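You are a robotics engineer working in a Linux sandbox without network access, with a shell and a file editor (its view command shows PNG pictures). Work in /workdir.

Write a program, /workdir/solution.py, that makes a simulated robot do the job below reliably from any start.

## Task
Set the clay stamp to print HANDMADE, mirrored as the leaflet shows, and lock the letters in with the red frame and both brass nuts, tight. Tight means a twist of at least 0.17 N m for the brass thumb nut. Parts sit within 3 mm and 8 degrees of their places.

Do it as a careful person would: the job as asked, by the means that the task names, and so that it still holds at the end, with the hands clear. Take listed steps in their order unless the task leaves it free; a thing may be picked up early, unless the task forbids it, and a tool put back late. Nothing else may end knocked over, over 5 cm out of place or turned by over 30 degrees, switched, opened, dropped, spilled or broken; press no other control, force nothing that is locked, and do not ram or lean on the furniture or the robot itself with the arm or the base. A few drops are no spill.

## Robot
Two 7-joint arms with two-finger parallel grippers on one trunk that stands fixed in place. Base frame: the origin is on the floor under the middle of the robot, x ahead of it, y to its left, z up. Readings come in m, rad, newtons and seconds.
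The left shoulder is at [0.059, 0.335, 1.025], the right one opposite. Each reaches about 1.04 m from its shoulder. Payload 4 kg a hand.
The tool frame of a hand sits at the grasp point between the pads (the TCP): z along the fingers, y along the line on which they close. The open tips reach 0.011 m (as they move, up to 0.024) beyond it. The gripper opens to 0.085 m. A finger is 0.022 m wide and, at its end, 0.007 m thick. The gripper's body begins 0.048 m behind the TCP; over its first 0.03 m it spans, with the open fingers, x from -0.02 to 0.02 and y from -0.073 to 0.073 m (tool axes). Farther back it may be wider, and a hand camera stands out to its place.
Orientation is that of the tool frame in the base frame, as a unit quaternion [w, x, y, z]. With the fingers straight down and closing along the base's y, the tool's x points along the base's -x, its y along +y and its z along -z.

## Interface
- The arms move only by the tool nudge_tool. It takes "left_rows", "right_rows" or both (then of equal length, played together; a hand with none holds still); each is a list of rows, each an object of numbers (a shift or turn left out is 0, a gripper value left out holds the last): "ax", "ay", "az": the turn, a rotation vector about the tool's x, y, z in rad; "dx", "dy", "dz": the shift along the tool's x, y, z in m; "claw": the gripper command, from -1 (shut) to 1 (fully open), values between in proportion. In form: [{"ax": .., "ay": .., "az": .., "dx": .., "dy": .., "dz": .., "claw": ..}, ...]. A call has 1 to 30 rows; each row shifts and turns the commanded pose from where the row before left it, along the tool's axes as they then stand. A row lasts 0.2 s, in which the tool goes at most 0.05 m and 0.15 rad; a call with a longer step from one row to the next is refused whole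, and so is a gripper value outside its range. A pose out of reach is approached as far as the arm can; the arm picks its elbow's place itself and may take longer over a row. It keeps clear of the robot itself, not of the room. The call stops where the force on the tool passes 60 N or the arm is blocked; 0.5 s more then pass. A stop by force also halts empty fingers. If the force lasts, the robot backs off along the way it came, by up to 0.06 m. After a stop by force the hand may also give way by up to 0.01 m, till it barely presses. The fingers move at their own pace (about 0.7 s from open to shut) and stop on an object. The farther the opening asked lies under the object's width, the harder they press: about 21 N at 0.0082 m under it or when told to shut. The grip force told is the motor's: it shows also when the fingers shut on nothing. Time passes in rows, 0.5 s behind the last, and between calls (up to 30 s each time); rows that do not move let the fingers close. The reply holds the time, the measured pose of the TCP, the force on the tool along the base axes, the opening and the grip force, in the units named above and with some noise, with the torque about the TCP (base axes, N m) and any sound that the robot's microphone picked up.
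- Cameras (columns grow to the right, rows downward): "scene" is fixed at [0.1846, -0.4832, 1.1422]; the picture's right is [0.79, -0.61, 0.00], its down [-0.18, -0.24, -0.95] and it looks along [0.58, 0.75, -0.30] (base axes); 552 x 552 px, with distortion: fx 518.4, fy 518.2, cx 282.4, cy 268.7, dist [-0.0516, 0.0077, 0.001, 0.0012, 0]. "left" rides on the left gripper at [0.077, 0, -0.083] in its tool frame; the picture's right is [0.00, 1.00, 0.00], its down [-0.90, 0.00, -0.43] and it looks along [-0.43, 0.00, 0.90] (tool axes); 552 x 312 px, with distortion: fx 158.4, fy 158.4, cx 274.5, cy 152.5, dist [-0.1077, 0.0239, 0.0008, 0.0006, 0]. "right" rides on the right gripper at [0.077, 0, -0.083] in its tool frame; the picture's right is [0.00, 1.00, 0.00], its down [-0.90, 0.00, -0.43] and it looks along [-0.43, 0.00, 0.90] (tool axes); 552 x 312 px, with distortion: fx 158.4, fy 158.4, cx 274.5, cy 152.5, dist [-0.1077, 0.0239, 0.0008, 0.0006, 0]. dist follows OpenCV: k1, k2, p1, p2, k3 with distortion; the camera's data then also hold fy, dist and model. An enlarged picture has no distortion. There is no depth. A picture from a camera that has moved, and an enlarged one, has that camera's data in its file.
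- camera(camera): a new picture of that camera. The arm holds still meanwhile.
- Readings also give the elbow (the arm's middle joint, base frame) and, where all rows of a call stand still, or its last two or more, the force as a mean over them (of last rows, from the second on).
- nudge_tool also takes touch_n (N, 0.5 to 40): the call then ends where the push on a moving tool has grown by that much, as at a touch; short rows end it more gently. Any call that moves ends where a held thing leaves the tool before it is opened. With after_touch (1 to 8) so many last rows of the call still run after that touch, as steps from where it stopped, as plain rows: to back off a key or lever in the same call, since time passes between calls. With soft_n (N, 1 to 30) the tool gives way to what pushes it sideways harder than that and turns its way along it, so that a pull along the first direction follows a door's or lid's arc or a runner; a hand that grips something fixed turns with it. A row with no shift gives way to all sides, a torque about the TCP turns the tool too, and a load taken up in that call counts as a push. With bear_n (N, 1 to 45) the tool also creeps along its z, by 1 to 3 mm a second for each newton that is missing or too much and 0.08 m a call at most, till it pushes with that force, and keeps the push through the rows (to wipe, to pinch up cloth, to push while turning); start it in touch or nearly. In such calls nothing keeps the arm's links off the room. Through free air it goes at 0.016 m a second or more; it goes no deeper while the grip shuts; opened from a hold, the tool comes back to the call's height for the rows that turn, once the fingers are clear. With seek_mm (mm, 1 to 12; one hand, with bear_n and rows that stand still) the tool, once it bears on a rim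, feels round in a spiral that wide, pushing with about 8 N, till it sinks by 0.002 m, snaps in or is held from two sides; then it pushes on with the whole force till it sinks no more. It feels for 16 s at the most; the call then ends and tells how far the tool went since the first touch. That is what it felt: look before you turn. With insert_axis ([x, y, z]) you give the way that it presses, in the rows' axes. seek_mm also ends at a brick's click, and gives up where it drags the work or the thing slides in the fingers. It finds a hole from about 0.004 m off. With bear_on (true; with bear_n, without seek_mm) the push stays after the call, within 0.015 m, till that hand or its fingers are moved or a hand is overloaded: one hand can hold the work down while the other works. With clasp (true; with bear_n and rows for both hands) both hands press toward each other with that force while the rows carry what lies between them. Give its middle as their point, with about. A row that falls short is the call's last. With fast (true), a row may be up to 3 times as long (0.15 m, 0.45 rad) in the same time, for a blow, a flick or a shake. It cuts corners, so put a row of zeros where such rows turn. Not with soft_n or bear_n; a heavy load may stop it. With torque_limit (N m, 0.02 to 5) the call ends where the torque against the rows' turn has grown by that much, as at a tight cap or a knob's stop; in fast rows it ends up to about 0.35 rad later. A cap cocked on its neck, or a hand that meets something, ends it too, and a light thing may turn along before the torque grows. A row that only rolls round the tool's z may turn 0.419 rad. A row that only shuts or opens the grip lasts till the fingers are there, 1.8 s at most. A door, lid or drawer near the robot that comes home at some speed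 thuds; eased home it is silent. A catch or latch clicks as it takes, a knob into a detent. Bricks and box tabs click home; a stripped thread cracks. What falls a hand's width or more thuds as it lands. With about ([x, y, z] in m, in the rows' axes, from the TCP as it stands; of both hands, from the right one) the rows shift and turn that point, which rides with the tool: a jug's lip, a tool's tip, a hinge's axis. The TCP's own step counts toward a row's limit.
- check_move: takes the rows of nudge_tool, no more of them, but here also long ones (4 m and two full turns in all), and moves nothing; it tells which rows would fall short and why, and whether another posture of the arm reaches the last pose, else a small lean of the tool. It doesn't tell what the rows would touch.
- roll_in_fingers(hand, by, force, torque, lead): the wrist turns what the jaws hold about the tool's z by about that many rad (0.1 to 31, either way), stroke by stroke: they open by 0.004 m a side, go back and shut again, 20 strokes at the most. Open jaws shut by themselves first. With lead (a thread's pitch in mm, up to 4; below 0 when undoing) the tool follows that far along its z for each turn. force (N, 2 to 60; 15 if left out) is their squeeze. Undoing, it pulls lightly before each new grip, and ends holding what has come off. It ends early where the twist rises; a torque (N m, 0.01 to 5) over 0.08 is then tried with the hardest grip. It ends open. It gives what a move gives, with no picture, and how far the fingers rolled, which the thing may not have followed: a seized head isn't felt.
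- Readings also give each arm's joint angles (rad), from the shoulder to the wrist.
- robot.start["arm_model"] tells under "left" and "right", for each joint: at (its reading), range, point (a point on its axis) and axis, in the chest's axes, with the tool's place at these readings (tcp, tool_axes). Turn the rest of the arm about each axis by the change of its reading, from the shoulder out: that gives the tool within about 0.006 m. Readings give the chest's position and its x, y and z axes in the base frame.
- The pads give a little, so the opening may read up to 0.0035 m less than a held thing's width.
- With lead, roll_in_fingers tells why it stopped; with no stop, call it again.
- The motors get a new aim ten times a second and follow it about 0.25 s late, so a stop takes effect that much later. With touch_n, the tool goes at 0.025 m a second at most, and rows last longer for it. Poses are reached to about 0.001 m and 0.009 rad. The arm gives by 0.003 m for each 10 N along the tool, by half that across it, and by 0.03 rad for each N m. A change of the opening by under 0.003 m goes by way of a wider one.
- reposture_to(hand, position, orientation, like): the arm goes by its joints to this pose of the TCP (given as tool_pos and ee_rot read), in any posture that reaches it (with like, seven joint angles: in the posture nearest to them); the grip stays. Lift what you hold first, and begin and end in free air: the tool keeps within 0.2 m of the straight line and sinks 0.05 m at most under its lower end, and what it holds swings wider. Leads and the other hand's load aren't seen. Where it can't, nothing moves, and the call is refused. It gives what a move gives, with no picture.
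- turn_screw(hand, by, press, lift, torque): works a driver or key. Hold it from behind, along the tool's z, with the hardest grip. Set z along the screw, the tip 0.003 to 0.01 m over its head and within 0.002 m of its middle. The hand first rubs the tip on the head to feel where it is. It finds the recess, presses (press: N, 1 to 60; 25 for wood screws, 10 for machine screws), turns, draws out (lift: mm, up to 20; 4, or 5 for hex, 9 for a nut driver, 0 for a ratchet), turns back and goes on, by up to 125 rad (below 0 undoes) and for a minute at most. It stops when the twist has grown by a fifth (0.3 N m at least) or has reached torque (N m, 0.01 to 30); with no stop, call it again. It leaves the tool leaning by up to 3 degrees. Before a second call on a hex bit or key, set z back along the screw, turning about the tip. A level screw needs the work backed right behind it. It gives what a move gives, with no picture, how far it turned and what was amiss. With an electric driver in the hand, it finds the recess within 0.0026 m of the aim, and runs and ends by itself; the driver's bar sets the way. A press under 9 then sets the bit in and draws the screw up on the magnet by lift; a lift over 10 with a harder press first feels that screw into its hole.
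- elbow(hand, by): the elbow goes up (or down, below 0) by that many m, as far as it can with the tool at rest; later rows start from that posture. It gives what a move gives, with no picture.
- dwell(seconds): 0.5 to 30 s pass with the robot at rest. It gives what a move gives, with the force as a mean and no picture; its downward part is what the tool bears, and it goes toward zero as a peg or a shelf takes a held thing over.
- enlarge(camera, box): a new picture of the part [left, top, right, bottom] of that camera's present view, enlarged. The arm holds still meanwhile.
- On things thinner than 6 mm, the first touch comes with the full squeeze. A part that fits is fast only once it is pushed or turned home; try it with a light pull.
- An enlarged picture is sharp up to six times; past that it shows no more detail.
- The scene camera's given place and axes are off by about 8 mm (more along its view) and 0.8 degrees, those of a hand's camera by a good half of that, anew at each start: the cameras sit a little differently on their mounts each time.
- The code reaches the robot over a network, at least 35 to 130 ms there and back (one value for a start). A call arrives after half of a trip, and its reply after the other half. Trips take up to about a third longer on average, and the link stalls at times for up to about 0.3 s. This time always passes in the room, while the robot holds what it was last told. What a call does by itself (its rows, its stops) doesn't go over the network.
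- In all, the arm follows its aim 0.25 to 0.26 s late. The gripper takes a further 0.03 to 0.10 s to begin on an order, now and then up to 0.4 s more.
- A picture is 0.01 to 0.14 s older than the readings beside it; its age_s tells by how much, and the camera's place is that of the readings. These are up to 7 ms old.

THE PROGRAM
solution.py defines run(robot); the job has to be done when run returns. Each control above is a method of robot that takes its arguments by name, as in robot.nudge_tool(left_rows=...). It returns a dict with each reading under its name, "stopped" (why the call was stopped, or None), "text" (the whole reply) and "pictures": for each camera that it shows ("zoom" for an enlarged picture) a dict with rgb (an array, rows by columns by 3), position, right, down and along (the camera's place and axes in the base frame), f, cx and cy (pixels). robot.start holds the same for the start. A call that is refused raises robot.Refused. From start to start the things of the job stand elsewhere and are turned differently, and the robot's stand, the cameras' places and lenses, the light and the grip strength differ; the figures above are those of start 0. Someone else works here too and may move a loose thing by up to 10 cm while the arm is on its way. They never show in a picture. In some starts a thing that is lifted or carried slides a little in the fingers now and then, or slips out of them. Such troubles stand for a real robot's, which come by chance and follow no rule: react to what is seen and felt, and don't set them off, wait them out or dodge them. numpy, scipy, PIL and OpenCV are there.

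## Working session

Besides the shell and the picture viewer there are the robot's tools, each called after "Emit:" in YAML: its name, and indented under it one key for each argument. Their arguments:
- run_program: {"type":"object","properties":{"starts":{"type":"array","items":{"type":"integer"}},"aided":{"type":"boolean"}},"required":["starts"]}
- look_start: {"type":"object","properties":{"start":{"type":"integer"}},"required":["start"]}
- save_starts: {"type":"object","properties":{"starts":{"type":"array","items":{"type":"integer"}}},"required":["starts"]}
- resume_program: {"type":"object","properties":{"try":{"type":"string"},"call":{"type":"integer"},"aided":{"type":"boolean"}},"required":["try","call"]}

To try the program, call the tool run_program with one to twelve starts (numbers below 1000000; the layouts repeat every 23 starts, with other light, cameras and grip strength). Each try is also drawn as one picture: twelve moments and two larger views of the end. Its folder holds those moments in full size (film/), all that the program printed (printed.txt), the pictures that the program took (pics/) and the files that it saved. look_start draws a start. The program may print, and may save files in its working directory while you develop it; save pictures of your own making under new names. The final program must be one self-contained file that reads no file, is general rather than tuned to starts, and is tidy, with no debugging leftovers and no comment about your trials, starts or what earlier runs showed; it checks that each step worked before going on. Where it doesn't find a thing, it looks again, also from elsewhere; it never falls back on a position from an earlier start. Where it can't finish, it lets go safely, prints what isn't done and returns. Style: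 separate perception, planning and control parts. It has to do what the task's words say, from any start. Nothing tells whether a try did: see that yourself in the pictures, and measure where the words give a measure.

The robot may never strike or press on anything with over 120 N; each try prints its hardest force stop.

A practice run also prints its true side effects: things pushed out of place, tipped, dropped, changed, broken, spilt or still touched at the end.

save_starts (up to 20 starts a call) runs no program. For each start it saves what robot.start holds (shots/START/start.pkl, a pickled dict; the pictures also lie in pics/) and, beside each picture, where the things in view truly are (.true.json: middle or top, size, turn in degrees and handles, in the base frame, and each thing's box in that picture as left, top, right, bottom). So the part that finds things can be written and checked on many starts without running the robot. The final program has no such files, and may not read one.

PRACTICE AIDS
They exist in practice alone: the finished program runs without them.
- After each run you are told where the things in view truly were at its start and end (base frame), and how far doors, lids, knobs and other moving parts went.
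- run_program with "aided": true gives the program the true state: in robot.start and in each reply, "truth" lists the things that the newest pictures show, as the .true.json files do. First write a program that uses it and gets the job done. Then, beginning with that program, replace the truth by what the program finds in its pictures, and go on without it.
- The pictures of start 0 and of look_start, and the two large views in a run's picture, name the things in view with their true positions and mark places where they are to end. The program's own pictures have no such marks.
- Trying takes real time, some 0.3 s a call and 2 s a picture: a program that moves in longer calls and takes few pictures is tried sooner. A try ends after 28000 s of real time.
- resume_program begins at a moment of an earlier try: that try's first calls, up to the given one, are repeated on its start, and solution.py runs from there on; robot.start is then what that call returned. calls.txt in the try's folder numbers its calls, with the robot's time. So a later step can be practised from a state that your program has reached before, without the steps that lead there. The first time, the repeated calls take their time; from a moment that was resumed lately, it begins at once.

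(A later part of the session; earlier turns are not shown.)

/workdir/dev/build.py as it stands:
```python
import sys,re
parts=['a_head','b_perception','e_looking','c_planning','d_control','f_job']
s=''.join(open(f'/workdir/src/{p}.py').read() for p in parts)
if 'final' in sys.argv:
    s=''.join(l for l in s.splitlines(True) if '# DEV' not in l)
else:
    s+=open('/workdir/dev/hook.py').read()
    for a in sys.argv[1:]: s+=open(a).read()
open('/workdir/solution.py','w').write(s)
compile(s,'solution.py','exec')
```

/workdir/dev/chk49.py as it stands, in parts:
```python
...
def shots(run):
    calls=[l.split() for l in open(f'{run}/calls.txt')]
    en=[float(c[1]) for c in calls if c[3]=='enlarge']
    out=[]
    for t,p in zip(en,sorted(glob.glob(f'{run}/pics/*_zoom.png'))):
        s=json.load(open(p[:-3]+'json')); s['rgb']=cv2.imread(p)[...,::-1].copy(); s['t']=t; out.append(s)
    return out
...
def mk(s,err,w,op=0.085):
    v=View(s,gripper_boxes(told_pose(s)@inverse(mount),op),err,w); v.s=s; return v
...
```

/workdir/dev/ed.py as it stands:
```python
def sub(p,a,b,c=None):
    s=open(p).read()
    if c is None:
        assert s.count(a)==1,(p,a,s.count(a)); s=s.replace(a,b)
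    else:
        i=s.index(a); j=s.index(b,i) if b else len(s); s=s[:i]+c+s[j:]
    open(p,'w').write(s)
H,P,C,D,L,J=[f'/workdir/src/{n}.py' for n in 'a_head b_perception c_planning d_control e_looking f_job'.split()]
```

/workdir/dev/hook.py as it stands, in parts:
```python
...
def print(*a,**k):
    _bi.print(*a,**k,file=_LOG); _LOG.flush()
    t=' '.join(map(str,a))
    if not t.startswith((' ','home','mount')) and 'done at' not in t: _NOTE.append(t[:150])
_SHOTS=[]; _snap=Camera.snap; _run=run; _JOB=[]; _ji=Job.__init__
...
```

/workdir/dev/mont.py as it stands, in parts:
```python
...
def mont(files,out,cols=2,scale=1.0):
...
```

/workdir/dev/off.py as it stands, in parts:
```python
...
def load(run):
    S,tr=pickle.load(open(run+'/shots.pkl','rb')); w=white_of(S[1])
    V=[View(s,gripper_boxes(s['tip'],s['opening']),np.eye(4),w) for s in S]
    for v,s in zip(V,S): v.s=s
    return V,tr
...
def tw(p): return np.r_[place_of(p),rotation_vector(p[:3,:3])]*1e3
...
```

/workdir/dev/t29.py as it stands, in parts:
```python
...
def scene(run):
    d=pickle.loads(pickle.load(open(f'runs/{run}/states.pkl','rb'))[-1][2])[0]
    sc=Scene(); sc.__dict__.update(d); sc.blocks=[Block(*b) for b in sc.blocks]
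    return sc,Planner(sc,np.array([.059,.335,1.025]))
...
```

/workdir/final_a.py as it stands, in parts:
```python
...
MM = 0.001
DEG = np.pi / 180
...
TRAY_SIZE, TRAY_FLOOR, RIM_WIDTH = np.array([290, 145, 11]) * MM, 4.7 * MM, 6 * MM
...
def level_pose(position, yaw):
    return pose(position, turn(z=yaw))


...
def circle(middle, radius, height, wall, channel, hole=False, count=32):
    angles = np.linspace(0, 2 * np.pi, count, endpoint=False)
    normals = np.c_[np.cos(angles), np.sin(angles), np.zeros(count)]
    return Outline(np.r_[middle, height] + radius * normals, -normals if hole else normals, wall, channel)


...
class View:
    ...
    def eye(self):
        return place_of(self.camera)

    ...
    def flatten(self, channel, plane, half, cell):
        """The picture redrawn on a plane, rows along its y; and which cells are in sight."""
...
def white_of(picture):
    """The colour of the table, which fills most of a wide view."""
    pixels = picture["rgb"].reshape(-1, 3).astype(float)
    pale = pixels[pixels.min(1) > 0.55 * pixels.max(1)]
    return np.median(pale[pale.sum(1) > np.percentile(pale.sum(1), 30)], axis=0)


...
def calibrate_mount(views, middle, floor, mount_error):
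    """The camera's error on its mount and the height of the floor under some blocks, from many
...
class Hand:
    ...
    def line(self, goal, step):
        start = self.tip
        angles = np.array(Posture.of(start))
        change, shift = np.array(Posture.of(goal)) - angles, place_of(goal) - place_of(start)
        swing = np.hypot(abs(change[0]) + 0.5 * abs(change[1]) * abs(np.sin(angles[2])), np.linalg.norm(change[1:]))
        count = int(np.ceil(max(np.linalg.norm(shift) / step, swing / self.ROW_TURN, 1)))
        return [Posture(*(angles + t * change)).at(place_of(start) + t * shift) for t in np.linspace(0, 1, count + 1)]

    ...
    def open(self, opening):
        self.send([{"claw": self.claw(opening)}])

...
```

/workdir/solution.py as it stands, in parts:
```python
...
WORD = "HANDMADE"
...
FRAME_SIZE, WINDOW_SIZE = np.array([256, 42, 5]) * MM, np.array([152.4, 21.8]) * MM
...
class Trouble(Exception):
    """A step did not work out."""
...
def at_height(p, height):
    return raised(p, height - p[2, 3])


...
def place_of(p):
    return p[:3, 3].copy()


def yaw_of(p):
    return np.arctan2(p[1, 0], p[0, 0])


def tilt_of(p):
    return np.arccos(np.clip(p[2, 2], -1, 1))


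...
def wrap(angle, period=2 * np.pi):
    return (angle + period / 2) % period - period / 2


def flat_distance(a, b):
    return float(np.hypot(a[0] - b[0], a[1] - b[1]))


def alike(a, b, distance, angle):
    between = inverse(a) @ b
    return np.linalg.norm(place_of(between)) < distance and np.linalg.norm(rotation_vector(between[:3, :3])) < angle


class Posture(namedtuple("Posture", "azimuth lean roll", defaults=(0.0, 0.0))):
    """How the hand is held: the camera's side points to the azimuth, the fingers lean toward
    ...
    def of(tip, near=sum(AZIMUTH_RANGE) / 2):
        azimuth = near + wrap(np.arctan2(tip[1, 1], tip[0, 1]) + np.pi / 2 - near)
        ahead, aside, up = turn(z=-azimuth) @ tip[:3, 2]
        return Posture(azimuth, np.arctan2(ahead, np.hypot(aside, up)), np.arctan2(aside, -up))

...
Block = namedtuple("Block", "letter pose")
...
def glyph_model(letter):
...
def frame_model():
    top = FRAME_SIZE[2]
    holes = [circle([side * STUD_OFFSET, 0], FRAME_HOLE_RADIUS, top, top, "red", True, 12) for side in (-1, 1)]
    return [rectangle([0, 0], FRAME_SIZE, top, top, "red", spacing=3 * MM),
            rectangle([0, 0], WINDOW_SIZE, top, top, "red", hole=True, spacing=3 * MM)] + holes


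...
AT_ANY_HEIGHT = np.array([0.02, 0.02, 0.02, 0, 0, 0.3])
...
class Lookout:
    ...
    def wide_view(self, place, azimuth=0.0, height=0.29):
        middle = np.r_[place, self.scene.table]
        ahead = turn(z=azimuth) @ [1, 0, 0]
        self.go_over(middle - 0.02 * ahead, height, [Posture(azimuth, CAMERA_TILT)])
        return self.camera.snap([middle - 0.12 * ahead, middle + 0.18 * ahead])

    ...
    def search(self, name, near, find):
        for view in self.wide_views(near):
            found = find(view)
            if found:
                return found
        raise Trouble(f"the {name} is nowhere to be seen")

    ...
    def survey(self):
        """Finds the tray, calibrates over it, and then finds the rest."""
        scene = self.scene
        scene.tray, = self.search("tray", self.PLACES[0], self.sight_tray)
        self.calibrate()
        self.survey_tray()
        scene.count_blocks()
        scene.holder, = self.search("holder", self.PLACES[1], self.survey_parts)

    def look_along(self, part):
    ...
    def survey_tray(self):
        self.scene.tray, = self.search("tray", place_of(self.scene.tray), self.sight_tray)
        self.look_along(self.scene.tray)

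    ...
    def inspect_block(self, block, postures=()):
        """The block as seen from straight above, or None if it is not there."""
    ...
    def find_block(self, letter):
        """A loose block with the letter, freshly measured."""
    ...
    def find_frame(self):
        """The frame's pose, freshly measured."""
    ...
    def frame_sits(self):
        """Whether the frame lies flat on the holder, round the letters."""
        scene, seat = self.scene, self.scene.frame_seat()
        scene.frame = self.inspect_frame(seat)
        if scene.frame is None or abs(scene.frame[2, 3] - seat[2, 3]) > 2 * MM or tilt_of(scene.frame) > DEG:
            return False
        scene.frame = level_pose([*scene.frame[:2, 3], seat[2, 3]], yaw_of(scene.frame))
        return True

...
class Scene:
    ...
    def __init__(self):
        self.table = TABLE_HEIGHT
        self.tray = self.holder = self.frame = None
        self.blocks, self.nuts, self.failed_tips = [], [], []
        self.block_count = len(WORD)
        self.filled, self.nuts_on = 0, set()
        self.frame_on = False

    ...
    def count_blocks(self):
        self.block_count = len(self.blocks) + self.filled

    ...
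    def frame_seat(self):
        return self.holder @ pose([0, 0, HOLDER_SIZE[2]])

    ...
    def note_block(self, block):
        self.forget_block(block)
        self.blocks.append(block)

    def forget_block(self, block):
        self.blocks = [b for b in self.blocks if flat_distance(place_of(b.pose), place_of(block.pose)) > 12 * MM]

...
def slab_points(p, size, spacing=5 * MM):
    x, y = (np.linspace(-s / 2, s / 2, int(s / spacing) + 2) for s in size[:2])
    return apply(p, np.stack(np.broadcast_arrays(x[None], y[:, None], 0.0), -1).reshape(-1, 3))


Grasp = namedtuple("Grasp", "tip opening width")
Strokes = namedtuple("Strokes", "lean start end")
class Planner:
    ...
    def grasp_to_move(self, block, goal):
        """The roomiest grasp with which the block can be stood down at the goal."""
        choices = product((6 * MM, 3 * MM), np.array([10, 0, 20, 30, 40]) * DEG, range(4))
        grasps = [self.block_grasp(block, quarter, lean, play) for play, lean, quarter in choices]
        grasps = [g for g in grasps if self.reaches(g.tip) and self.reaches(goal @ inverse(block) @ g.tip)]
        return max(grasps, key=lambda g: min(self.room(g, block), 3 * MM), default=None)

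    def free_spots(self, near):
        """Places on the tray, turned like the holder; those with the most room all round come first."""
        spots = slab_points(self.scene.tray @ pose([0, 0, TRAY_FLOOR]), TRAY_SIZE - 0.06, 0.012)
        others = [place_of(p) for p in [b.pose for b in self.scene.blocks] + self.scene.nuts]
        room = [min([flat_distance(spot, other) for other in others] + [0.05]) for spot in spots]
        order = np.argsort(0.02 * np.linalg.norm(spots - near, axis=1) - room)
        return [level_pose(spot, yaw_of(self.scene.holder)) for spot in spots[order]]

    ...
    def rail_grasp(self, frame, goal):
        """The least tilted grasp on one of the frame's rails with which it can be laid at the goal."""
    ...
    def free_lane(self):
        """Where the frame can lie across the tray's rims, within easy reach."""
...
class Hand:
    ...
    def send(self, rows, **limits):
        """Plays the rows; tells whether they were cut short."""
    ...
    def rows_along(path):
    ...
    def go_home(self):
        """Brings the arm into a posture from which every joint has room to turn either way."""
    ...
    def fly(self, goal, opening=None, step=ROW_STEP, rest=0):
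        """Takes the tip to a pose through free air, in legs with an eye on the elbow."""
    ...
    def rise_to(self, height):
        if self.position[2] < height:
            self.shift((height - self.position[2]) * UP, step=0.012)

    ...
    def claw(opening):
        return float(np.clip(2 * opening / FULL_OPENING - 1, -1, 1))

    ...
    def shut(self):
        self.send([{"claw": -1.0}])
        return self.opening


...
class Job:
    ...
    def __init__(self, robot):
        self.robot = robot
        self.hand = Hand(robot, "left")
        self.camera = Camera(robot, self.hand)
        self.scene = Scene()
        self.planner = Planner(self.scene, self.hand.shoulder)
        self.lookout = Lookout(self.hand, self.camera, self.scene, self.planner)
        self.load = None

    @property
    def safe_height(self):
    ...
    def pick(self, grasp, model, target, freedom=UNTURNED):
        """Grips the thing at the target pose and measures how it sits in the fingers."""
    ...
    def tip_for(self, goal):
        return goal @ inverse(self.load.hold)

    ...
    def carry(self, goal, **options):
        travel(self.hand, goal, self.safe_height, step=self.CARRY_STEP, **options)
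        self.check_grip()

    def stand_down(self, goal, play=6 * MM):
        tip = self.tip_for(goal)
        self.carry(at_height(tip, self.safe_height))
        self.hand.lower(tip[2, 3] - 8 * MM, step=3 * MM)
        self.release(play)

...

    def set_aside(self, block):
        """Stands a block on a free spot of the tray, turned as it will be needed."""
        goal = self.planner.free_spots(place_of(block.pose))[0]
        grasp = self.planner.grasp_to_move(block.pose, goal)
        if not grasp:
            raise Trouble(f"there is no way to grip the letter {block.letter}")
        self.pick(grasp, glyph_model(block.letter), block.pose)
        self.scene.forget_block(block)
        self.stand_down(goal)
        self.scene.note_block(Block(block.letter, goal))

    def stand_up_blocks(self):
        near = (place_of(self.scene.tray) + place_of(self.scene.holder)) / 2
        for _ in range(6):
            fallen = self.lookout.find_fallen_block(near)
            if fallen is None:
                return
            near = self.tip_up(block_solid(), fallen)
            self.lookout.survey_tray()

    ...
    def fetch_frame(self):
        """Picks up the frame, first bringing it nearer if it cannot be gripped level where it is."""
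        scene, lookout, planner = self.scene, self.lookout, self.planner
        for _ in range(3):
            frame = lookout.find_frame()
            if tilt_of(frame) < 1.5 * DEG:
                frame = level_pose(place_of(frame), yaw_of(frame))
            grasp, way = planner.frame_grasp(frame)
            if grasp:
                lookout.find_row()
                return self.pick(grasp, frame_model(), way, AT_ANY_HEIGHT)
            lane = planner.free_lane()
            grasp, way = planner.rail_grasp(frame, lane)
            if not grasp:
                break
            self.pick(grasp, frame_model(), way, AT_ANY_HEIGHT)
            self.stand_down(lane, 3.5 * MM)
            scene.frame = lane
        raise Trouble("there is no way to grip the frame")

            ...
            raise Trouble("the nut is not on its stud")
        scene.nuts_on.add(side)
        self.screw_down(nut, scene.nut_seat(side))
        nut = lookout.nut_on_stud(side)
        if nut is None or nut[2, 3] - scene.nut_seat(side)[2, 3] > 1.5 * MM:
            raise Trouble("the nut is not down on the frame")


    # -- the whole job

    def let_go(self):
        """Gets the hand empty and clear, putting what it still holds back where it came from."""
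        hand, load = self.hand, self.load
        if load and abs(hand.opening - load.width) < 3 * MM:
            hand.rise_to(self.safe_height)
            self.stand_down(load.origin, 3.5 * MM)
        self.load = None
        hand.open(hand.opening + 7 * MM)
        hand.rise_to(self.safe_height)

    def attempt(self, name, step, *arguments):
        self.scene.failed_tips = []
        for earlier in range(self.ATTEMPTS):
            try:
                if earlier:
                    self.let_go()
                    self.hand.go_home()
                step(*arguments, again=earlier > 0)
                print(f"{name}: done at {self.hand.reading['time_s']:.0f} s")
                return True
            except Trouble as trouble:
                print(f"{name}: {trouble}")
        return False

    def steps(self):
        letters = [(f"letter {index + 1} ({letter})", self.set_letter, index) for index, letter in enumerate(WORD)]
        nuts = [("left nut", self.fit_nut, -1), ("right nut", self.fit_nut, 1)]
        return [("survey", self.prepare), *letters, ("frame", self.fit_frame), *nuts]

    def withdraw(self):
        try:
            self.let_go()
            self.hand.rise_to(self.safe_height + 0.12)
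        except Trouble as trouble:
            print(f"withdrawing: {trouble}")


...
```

```bash
cd /workdir && cat dev/inj.py; for s in 11 12 16 2; do echo "== $s"; sed -n '/letter 8 (E): done/,/frame: done/p' runs/031_start$s/log.txt | grep -v "^   \[\|home\|press\|tuck" | cut -c1-170 | head -30; done; diff <(sed -n '/^def _main/,$p' runs/031_start11/solution.py | tail -60) /dev/null | head -80
```

```text
_tu=Job.tip_up
def _tu2(self,solid,fallen):
    t=_SHOTS[-1]['truth']
    if t:
        t=t if isinstance(t,list) else t.get('things')
        c=apply(fallen,solid.middle)
        t=min(t,key=lambda t:flat_distance(t['centre'],c))
        print('  TRUTH',t['name'][:14],t['centre'],t['tilt'],'| fit',c.round(3),round(tilt_of(fallen)/DEG))
    return _tu(self,solid,fallen)
Job.tip_up=_tu2
_pick=Job.pick; _move=Hand.move; _INJ={'left':None,'rng':None,'n':{}}
DROPS={'block':1,'frame':1,'nut':3}; CHANCE={'block':.15,'frame':.4,'nut':.8}
def _pick2(self,grasp,model,*a):
    _pick(self,grasp,model,*a)
    if _INJ['rng'] is None: _INJ['rng']=np.random.default_rng(int(abs(self.scene.tray[0,3]*1e6)))
    rng=_INJ['rng']; kind={1:'block',2:'nut',4:'frame'}[len(model)]; _INJ['left']=None
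    if _INJ['n'].get(kind,0)<DROPS[kind] and rng.random()<CHANCE[kind]: _INJ['left']=rng.integers(1,4); _INJ['kind']=kind
def _move2(self,goal,opening=None,step=Hand.ROW_STEP,rest=0,**limits):
    job=_JOB[0]
    if job.load is None: _INJ['left']=None
    if _INJ['left'] is not None and not limits and self.position[2]>job.safe_height-.01:
        _INJ['left']-=1
        if _INJ['left']==0:
            _INJ['left']=None; _INJ['n'][_INJ['kind']]=_INJ['n'].get(_INJ['kind'],0)+1
            rows=self.rows_along(self.line(goal,step)); k=_INJ['rng'].integers(0,len(rows))
            rows[k]['claw']=self.claw(self.opening+.005)
            self.send(rows[:k+2]); self.shut()
            print('  DROP',_INJ['kind'],self.position.round(3))
            raise Trouble('(test drop)')
    return _move(self,goal,opening,step,rest,**limits)
Job.pick=_pick2; Hand.move=_move2
== 11
letter 8 (E): done at 573 s
  frame [0.8575 0.0819 0.7538] [ -0.01   0.06 -89.3 ] 0.06 0.98 642
  rail [-89.3  -0.   19.5] [ 0.55794806 -0.02032523  0.75117595]
  slide [ 0.41  1.26 -1.68] 0.3 0.93 0.0109
  DROP frame [0.736 0.035 0.807]
frame: (test drop)
  frame [0.7305 0.1059 0.7495] [ 24.19 -29.18 -92.36] 33.77 0.1 62
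  frame [0.7849 0.0579 0.7684] [ -5.68  12.54 -65.39] 13.03 0.99 550
  rail [-69.8  -7.8  26.3] [ 0.55794806 -0.02032523  0.75117595]
frame: the fingers met something on the way down
  frame [0.7742 0.1119 0.7328] [  9.8   -9.47 -86.74] 12.36 0.31 205
  frame [0.8061 0.0642 0.7397] [  0.58  -0.22 -87.06] 0.56 0.99 649
  rail [-87.1   0.   16.5] [ 0.55794806 -0.02032523  0.75117595]
frame: the fingers met something on the way down
  frame [0.7729 0.1187 0.7334] [  9.18  -9.05 -86.82] 11.69 0.3 195
  frame [0.8057 0.0642 0.7397] [  0.56  -0.32 -87.07] 0.59 0.98 646
  rail [-87.1  -0.   16.5] [ 0.55794806 -0.02032523  0.75117595]
frame: the fingers met something on the way down
  frame [0.7734 0.1179 0.7303] [  5.07  -3.32 -86.93] 5.5 0.3 197
  frame [0.8056 0.0641 0.7398] [  0.79  -0.44 -87.08] 0.82 0.99 648
  rail [-87.1  -0.   16.5] [ 0.55794806 -0.02032523  0.75117595]
frame: the fingers met something on the way down
Not done: frame, left nut, right nut
== 12
letter 8 (E): done at 631 s
  frame [0.824  0.1109 0.7535] [  0.22  -0.16 -95.64] 0.24 0.97 609
  rail [-95.6   0.   12. ] [0.54607737 0.09508113 0.75080101]
  slide [-0.26  0.9  -1.57] 0.3 0.95 0.0111
  frame [0.5462 0.0921 0.7511] [ 0.4   0.36 -3.96] 0.54 1.0 567
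  row 0.49 0.71 0.94 234 [-0.    0.18  0.  ] -1.9
  grasp [-4.  0.  0.]
  slide [-0.24 -0.08 -0.64] 0.6 1.0 0.042
  DROP frame [0.641 0.104 0.806]
frame: (test drop)
  frame [0.6696 0.0898 0.777 ] [ 22.74 -58.26  -1.65] 62.54 0.3 68
  frame [0.6076 0.1015 0.7521] [ -0.08  -0.13 -39.81] 0.15 1.0 582
  rail [-39.8   0.    0. ] [0.54607737 0.09508113 0.75080101]
  slide [-0.09  0.1   0.31] 2.7 0.99 0.0102
  frame [0.5462 0.0933 0.7511] [ 0.13  0.41 -3.92] 0.43 1.0 566
  row 0.51 0.77 0.89 221 [0.   0.09 0.  ] -4.1
  grasp [-3.9  0.   0. ]
  slide [-0.6  -0.06 -1.  ] -1.8 0.99 0.0419
  slide [ 0.08  0.06 -0.36] -0.8 0.99 0.0419
  hover True [-0.1  0.4 27.3 -0.1  1.3  2.8]
  felt 0.5
  frame [0.7336 0.1167 0.7528] [  0.14   0.31 -87.15] 0.31 0.84 537
frame: done at 803 s
== 16
letter 8 (E): done at 394 s
  frame [0.8327 0.1913 0.7532] [ -0.26  -0.3  -96.07] 0.35 0.97 587
  rail [-96.1  -0.    9. ] [0.56301168 0.04216738 0.75054237]
  slide [0.99 0.8  0.6 ] -2.0 0.93 0.0103
  DROP frame [0.642 0.077 0.807]
frame: (test drop)
  frame [0.7561 0.0997 0.8553] [ 63.55  16.21 -99.64] 56.65 0.16 75
  frame [0.6723 0.0895 0.7637] [ 47.3  -17.76 -31.61] 49.84 0.94 487
  rail [-33.    3.5  36.2] [0.56301168 0.04216738 0.75054237]
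  slide [-1.36  0.95  4.77] -35.4 0.81 0.0104
frame: the part has slid in the fingers
  frame [0.7421 0.112  0.7491] [ -2.01   0.36 -91.67] 1.83 0.16 99
  frame [0.6734 0.0885 0.7654] [ 47.79 -18.13 -31.94] 50.4 0.94 483
  rail [-33.2   3.7  39.8] [0.56301168 0.04216738 0.75054237]
  slide [-0.31  0.31  2.49] -38.4 0.92 0.0105
  frame [0.5639 0.0418 0.7507] [ 0.24  0.44 -5.97] 0.5 1.0 509
  row 0.5 0.79 0.96 240 [ 0.  -0.1  0. ] -1.4
  grasp [-6.  0.  0.]
  slide [-0.7   0.26 -0.58] 1.3 0.99 0.0419
  slide [ 0.26 -0.   -0.34] -0.5 0.99 0.0419
  hover True [-0.2  0.2 26.3 -2.8  3.6  2.8]
  felt 0.7
  frame [0.7423 0.1256 0.7524] [ -0.17  -0.27 -91.6 ] 0.29 0.84 529
frame: done at 598 s
== 2
letter 8 (E): done at 565 s
  frame [0.8189 0.0461 0.753 ] [  0.16  -0.02 -84.35] 0.15 0.97 617
  rail [-84.3  -0.   16.5] [0.56161432 0.09318939 0.75066535]
  slide [ 0.65  1.22 -1.29] -1.1 0.96 0.0108
  frame [0.5628 0.0916 0.7508] [ 0.31  0.28 -0.31] 0.42 1.0 540
  row 0.51 0.78 1.0 246 [-0.   -0.01  0.  ] 4.8
  grasp [-0.3  0.   0. ]
  slide [-1.13  0.35 -0.79] -2.1 0.96 0.0419
  DROP frame [0.603 0.092 0.805]
frame: (test drop)
  frame [0.7104 0.089  0.7648] [  9.   -67.51 -62.06] 64.32 0.07 41
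  frame [0.5762 0.0935 0.7513] [ 0.11 -0.77 -8.92] 0.78 0.99 548
  row 0.51 0.73 0.89 221 [ 0.   -0.06  0.  ] 4.7
  grasp [-8.9  0.   0. ]
  slide [-0.6   0.36  0.54] -0.8 0.96 0.0422
  slide [ 0.02 -0.02 -0.18] 0.4 0.96 0.0422
  hover True [-0.1  0.2 26.   4.   3.1  0. ]
  felt 1.8
  frame [0.7244 0.0929 0.7525] [  0.13  -0.12 -89.05] 0.16 0.86 545
frame: done at 709 s
1,60d0
<     np.set_printoptions(suppress=True,linewidth=200)
<     try: _main(robot)
<     except Exception: print(_tb.format_exc()); _NOTE.append(_tb.format_exc()[-200:])
<     if _JOB: _state(_JOB[0],'end')
<     _pk.dump(_SHOTS,open('shots.pkl','wb')); _pk.dump(_STATES,open('states.pkl','wb'))
<     _bi.print(' | '.join(_NOTE[-8:]),'elbow',max(_EL[5:]+[0]))
< 
< _tu=Job.tip_up
< def _tu2(self,solid,fallen):
<     t=_SHOTS[-1]['truth']
<     if t:
<         t=t if isinstance(t,list) else t.get('things')
<         c=apply(fallen,solid.middle)
<         t=min(t,key=lambda t:flat_distance(t['centre'],c))
<         print('  TRUTH',t['name'][:14],t['centre'],t['tilt'],'| fit',c.round(3),round(tilt_of(fallen)/DEG))
<     return _tu(self,solid,fallen)
< Job.tip_up=_tu2
< _pick=Job.pick; _move=Hand.move; _INJ={'left':None,'rng':None,'n':{}}
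< DROPS={'block':1,'frame':1,'nut':3}; CHANCE={'block':.15,'frame':.4,'nut':.8}
< def _pick2(self,grasp,model,*a):
<     _pick(self,grasp,model,*a)
<     if _INJ['rng'] is None: _INJ['rng']=np.random.default_rng(int(abs(self.scene.tray[0,3]*1e6)))
<     rng=_INJ['rng']; kind={1:'block',2:'nut',4:'frame'}[len(model)]; _INJ['left']=None
<     if _INJ['n'].get(kind,0)<DROPS[kind] and rng.random()<CHANCE[kind]: _INJ['left']=rng.integers(1,4); _INJ['kind']=kind
< def _move2(self,goal,opening=None,step=Hand.ROW_STEP,rest=0,**limits):
<     job=_JOB[0]
<     if job.load is None: _INJ['left']=None
<     if _INJ['left'] is not None and not limits and self.position[2]>job.safe_height-.01:
<         _INJ['left']-=1
<         if _INJ['left']==0:
<             _INJ['left']=None; _INJ['n'][_INJ['kind']]=_INJ['n'].get(_INJ['kind'],0)+1
<             rows=self.rows_along(self.line(goal,step)); k=_INJ['rng'].integers(0,len(rows))
<             rows[k]['claw']=self.claw(self.opening+.005)
<             self.send(rows[:k+2]); self.shut()
<             print('  DROP',_INJ['kind'],self.position.round(3))
<             raise Trouble('(test drop)')
<     return _move(self,goal,opening,step,rest,**limits)
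< Job.pick=_pick2; Hand.move=_move2
< 
< def _main(robot):
<     _run(robot)
<     job=_JOB[0]; hand=job.hand; scene=job.scene
<     if len(scene.nuts_on)<2: return
<     def yaw(seat):
<         job.lookout.go_over(place_of(seat),0.18); job.camera.snap(place_of(seat),0.04)
<         t=_SHOTS[-1]['truth']; t=t if isinstance(t,list) else t.get('things')
<         return min((x for x in t if 'nut' in x['name']),key=lambda t:flat_distance(t['centre'],place_of(seat)))['yaw']
<     for side in (-1,1):
<         job.lookout.find_stud(side); seat=scene.nut_seat(side); strokes=job.planner.strokes(seat)
<         strokes=strokes._replace(start=(strokes.start+strokes.end)/2); out=[yaw(seat)]
<         for goal in (0.17,0.22):
<             tip=job.planner.nut_tip(seat,strokes.start,strokes.lean)
<             travel(hand,at_height(tip,job.safe_height),job.safe_height,opening=.036); hand.move(tip,step=5*MM,touch_n=4); hand.shut()
<             tw=[]
<             while len(tw)<14 and max(tw+[0])<goal:
<                 hand.swing(place_of(seat),-1.5*DEG,0,1*DEG); tw.append(hand.twist(place_of(seat)))
<             fz=hand.value('ft_force')[2]
<             hand.open(.036); hand.rise_to(job.safe_height); out+=[round(float(max(tw)),2),round(float(fz),1),yaw(seat)]
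<         print('  ENDTEST',side,out)
<     hand.rise_to(0.95)
```

```bash
cd /workdir && python3 - <<'EOF'
import json,glob
seen=set()
for f in glob.glob('shots/*/pics/*.true.json')[:200]:
    d=json.load(open(f)); T=d if isinstance(d,list) else d.get('things')
    for t in T:
        if t['name'] not in seen and ('rest' in t['name'] or 'frame' in t['name']):
            seen.add(t['name']); print(f,t)
import pickle
for r in ('038_start40',):
    S=pickle.load(open(f'runs/{r}/shots.pkl','rb'))
    for s in S:
        T=s['truth']; T=T if isinstance(T,list) else T.get('things')
        for t in T:
            if t['name'] not in seen and 'rest' in t['name']: seen.add(t['name']); print(t)
EOF
cat > dev/rest.py <<'EOF'
exec(open('/workdir/dev/chk49.py').read().split("if __name__")[0])
S=shots('runs/039_start50'); w=white_of(S[0])
V=[mk(s,np.eye(4),w) for s in S[1:11]]
err,floor,sc,used=calibrate_mount(V,np.array([0.602,0.152,0.775]),0.7447,np.eye(4)); print(tw(err),floor,sc,used)
ims=[]
for s in S:
    if s['t'] in (471.6,476.4,397.6,509.3):
        v=mk(s,err,w)
        for h in (0.014,0.006):
            p=level_pose([0.848,0.042,floor-TRAY_FLOOR+h],-106*DEG)
            im,seen=v.flatten('bright',p,(0.11,0.04),0.3*MM)
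            im=cv2.cvtColor(np.uint8(np.clip(im*150,0,255)),cv2.COLOR_GRAY2BGR)
            cy,cx=im.shape[0]//2,im.shape[1]//2
            for k in range(-10,11): cv2.line(im,(int(cx+k*10/0.3),0),(int(cx+k*10/0.3),8),(0,0,255))
            for k in range(-4,5): cv2.line(im,(0,int(cy+k*10/0.3)),(8,int(cy+k*10/0.3)),(0,0,255))
            cv2.circle(im,(cx,cy),3,(0,0,255))
            ims.append(im)
mont(ims,'/tmp/a.png',2)
EOF
python3 dev/rest.py
```

```text
shots/3/pics/000_scene.true.json {'name': 'clamp frame', 'centre': [0.844, 0.104, 0.756], 'size': [0.256, 0.042, 0.005], 'yaw': -82.0, 'tilt': 0, 'foot_top_z': [0.754, 0.759], 'box': [325, 285, 437, 353]}
{'name': 'frame rest', 'centre': [0.834, 0.052, 0.747], 'size': [0.192, 0.06, 0.014], 'yaw': -84.0, 'tilt': 0, 'foot_top_z': [0.74, 0.754]}
[-0.64 -1.22  3.75 -7.11  0.48  3.21] 0.744700586141952 8.614439406310107e-05 10
```

View /tmp/a.png

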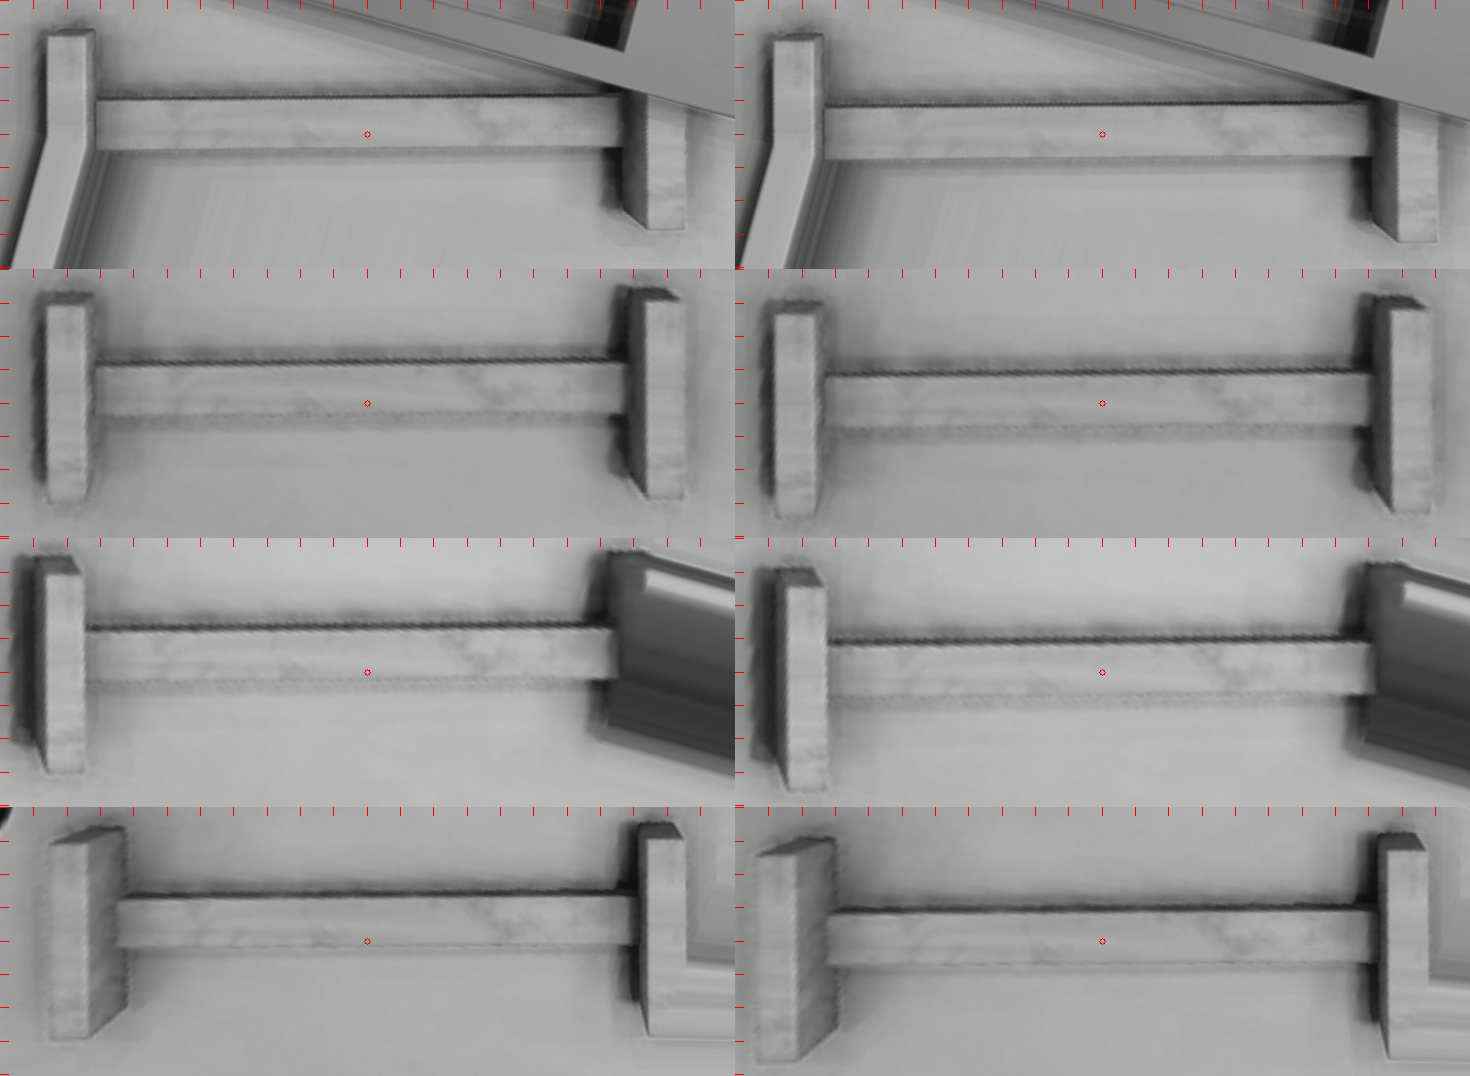

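```bash
cd /workdir && python3 - <<'EOF'
exec(open('dev/ed.py').read())
sub(L,'''        if scene.frame is None or abs(scene.frame[2, 3] - seat[2, 3]) > 2 * MM or tilt_of(scene.frame) > DEG:
''','''        if scene.frame is None or not lies_level(scene.frame, FRAME_SIZE, seat[2, 3], 2.5 * MM):
''')
sub(J,'''            if tilt_of(frame) < 1.5 * DEG:
''','''            if lies_level(frame, FRAME_SIZE, frame[2, 3], 1.5 * MM):
''')
sub(C,'''Grasp = namedtuple("Grasp", "tip opening width")''','''def lies_level(p, size, height, tolerance):
    return np.abs(slab_points(p, size)[:, 2] - height).max() < tolerance


Grasp = namedtuple("Grasp", "tip opening width")''')
sub(C,'''        self.blocks, self.nuts, self.failed_tips = [], [], []''','''        self.blocks, self.spares, self.nuts, self.failed_tips = [], [], [], []''')
sub(L,'''        scene.count_blocks()
        scene.holder, = self.search("holder", self.PLACES[1], self.survey_parts)''','''        scene.count_blocks()
        scene.spares = [block for block in scene.blocks if block.letter not in WORD]
        scene.holder, = self.search("holder", self.PLACES[1], self.survey_parts)''')
sub(J,'''    def set_aside(self, block):''','''    def stand_up_blocks(self):''','''    def move_block(self, block, goal):
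        grasp = self.planner.grasp_to_move(block.pose, goal)
        if not grasp:
            raise Trouble(f"there is no way to grip the letter {block.letter}")
        self.pick(grasp, glyph_model(block.letter), block.pose)
        self.scene.forget_block(block)
        self.stand_down(goal)
        self.scene.note_block(Block(block.letter, goal))

    def set_aside(self, block):
        """Stands a block on a free spot of the tray, turned as it will be needed."""
        self.move_block(block, self.planner.free_spots(place_of(block.pose))[0])

''')
sub(J,'''    # -- the whole job
''','''    # -- the whole job

    def tidy_up(self, again):
        """Puts spare blocks that a fallen part has upset back as they stood."""
        if not self.mishap:
            return
        self.lookout.survey_tray()
        self.stand_up_blocks()
        for spare in self.scene.spares:
            block = self.lookout.find_block(spare.letter)
            if not alike(block.pose, spare.pose, 0.03, 20 * DEG):
                self.move_block(block, spare.pose)
                if self.lookout.inspect_block(spare) is None:
                    raise Trouble(f"the spare letter {spare.letter} is not back in its place")
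''')
sub(J,'''        self.load = None

    @property''','''        self.load, self.mishap = None, False

    @property''')
sub(J,'''                print(f"{name}: {trouble}")
''','''                print(f"{name}: {trouble}")
                self.mishap |= self.load is not None
''')
sub(J,'''("frame", self.fit_frame), *nuts]''','''("frame", self.fit_frame), *nuts, ("tidying", self.tidy_up)]''')
EOF
cat > dev/stress_frame.py <<'EOF'

def _truth(job):
    job.lookout.wide_view((0.66,0.10),0.0,0.33)
    t=_SHOTS[-1]['truth']; return t if isinstance(t,list) else t.get('things')
def _report(job,T0):
    T=_truth(job); out=[]
    for t in T:
        if 'block' in t['name'] or 'rest' in t['name'] or 'holder' in t['name']:
            o=min((x for x in T0 if x['name']==t['name']),key=lambda x:flat_distance(x['centre'],t['centre']),default=None)
            if o is None: continue
            d=np.linalg.norm(np.subtract(t['centre'],o['centre'])); dy=abs(wrap((t['yaw']-o['yaw'])*DEG))/DEG
            if d>0.003 or dy>5 or t['tilt']>3: out.append(f"{t['name'].replace('letter ','').replace(' block','')}:{d*1e3:.0f}mm/{dy:.0f}/{t['tilt']}")
    f=[t for t in T if t['name']=='clamp frame']
    return (f"frame {np.round(f[0]['centre'],3).tolist()} yaw {f[0]['yaw']} tilt {f[0]['tilt']} " if f else 'frame ? ')+' '.join(out)
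def _drop(job,goal,frac):
    hand=job.hand; path=hand.line(goal,job.CARRY_STEP); k=int(frac*(len(path)-1))
    if k>2: hand.fly(path[k-2],step=job.CARRY_STEP); path=hand.line(goal,job.CARRY_STEP); k=2
    rows=hand.rows_along(path)[:k+3]; k=min(k,len(rows)-1); rows[k]['claw']=hand.claw(hand.opening+.005)
    hand.send(rows); hand.shut()
def _main(robot):
    job=Job(robot); scene,hand,planner,lookout=job.scene,job.hand,job.planner,job.lookout
    for st in job.steps()[:9]:
        if not job.attempt(*st): return
    rng=np.random.default_rng(int(abs(scene.tray[0,3]*1e6))); T0=_truth(job)
    rest=lookout.find_frame(); rest=level_pose(place_of(rest),yaw_of(rest))
    def to_lane(again):
        if again: lookout.frame_sits()
        job.fetch_frame(); lane=planner.free_lane()
        lane=max((lane,lane@level_pose([0,0,0],np.pi)),key=lambda l:abs(wrap(Posture.of(job.tip_for(l)).azimuth))<1.5)
        job.stand_down(lane,3.5*MM); scene.frame=lane
    def recover(again):
        if not again: job.let_go(); hand.go_home()
        to_lane(True)
    for i in range(5):
        kind=1 if i in (0,2,3) else 2
        try:
            if kind==1:
                frame=lookout.find_frame(); frame=level_pose(place_of(frame),yaw_of(frame)); lane=planner.free_lane()
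                grasp,way=planner.rail_grasp(frame,lane if i==0 else rest)
                job.pick(grasp,frame_model(),way,AT_ANY_HEIGHT)
                job.carry(at_height(job.tip_for(rest if i else way),job.safe_height))
                goal=min((lane,lane@level_pose([0,0,0],np.pi)),key=lambda l:abs(wrap(Posture.of(job.tip_for(l)).azimuth)))
            else:
                job.fetch_frame(); hand.rise_to(job.safe_height); goal=scene.frame_seat()
            frac=rng.random()**(1.5 if kind==1 else 1)
            _drop(job,at_height(job.tip_for(goal),job.safe_height),frac)
        except Trouble as e: print('setup trouble',e); frac=-1
        job.mishap=True; job.let_go()
        print(f'#{i} k{kind} f{frac:.2f}',_report(job,T0))
        if not job.attempt(f'recover{i}',recover): return print('FAILED',_report(job,T0))
        r=_report(job,T0)
        if 'k:' in r or 't:' in r.replace('rest:',''):
            job.attempt(f'tidy{i}',job.tidy_up); print('tidied',_report(job,T0))
    job.attempt('frame',job.fit_frame); job.withdraw()
EOF
sed -i "s/_bi.print(' | '.join(_NOTE\[-8:\])/_bi.print(' | '.join(_NOTE[-14:])/" dev/hook.py; python3 dev/build.py dev/stress_frame.py && python3 -m py_compile solution.py
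```

```text
(no output)
```

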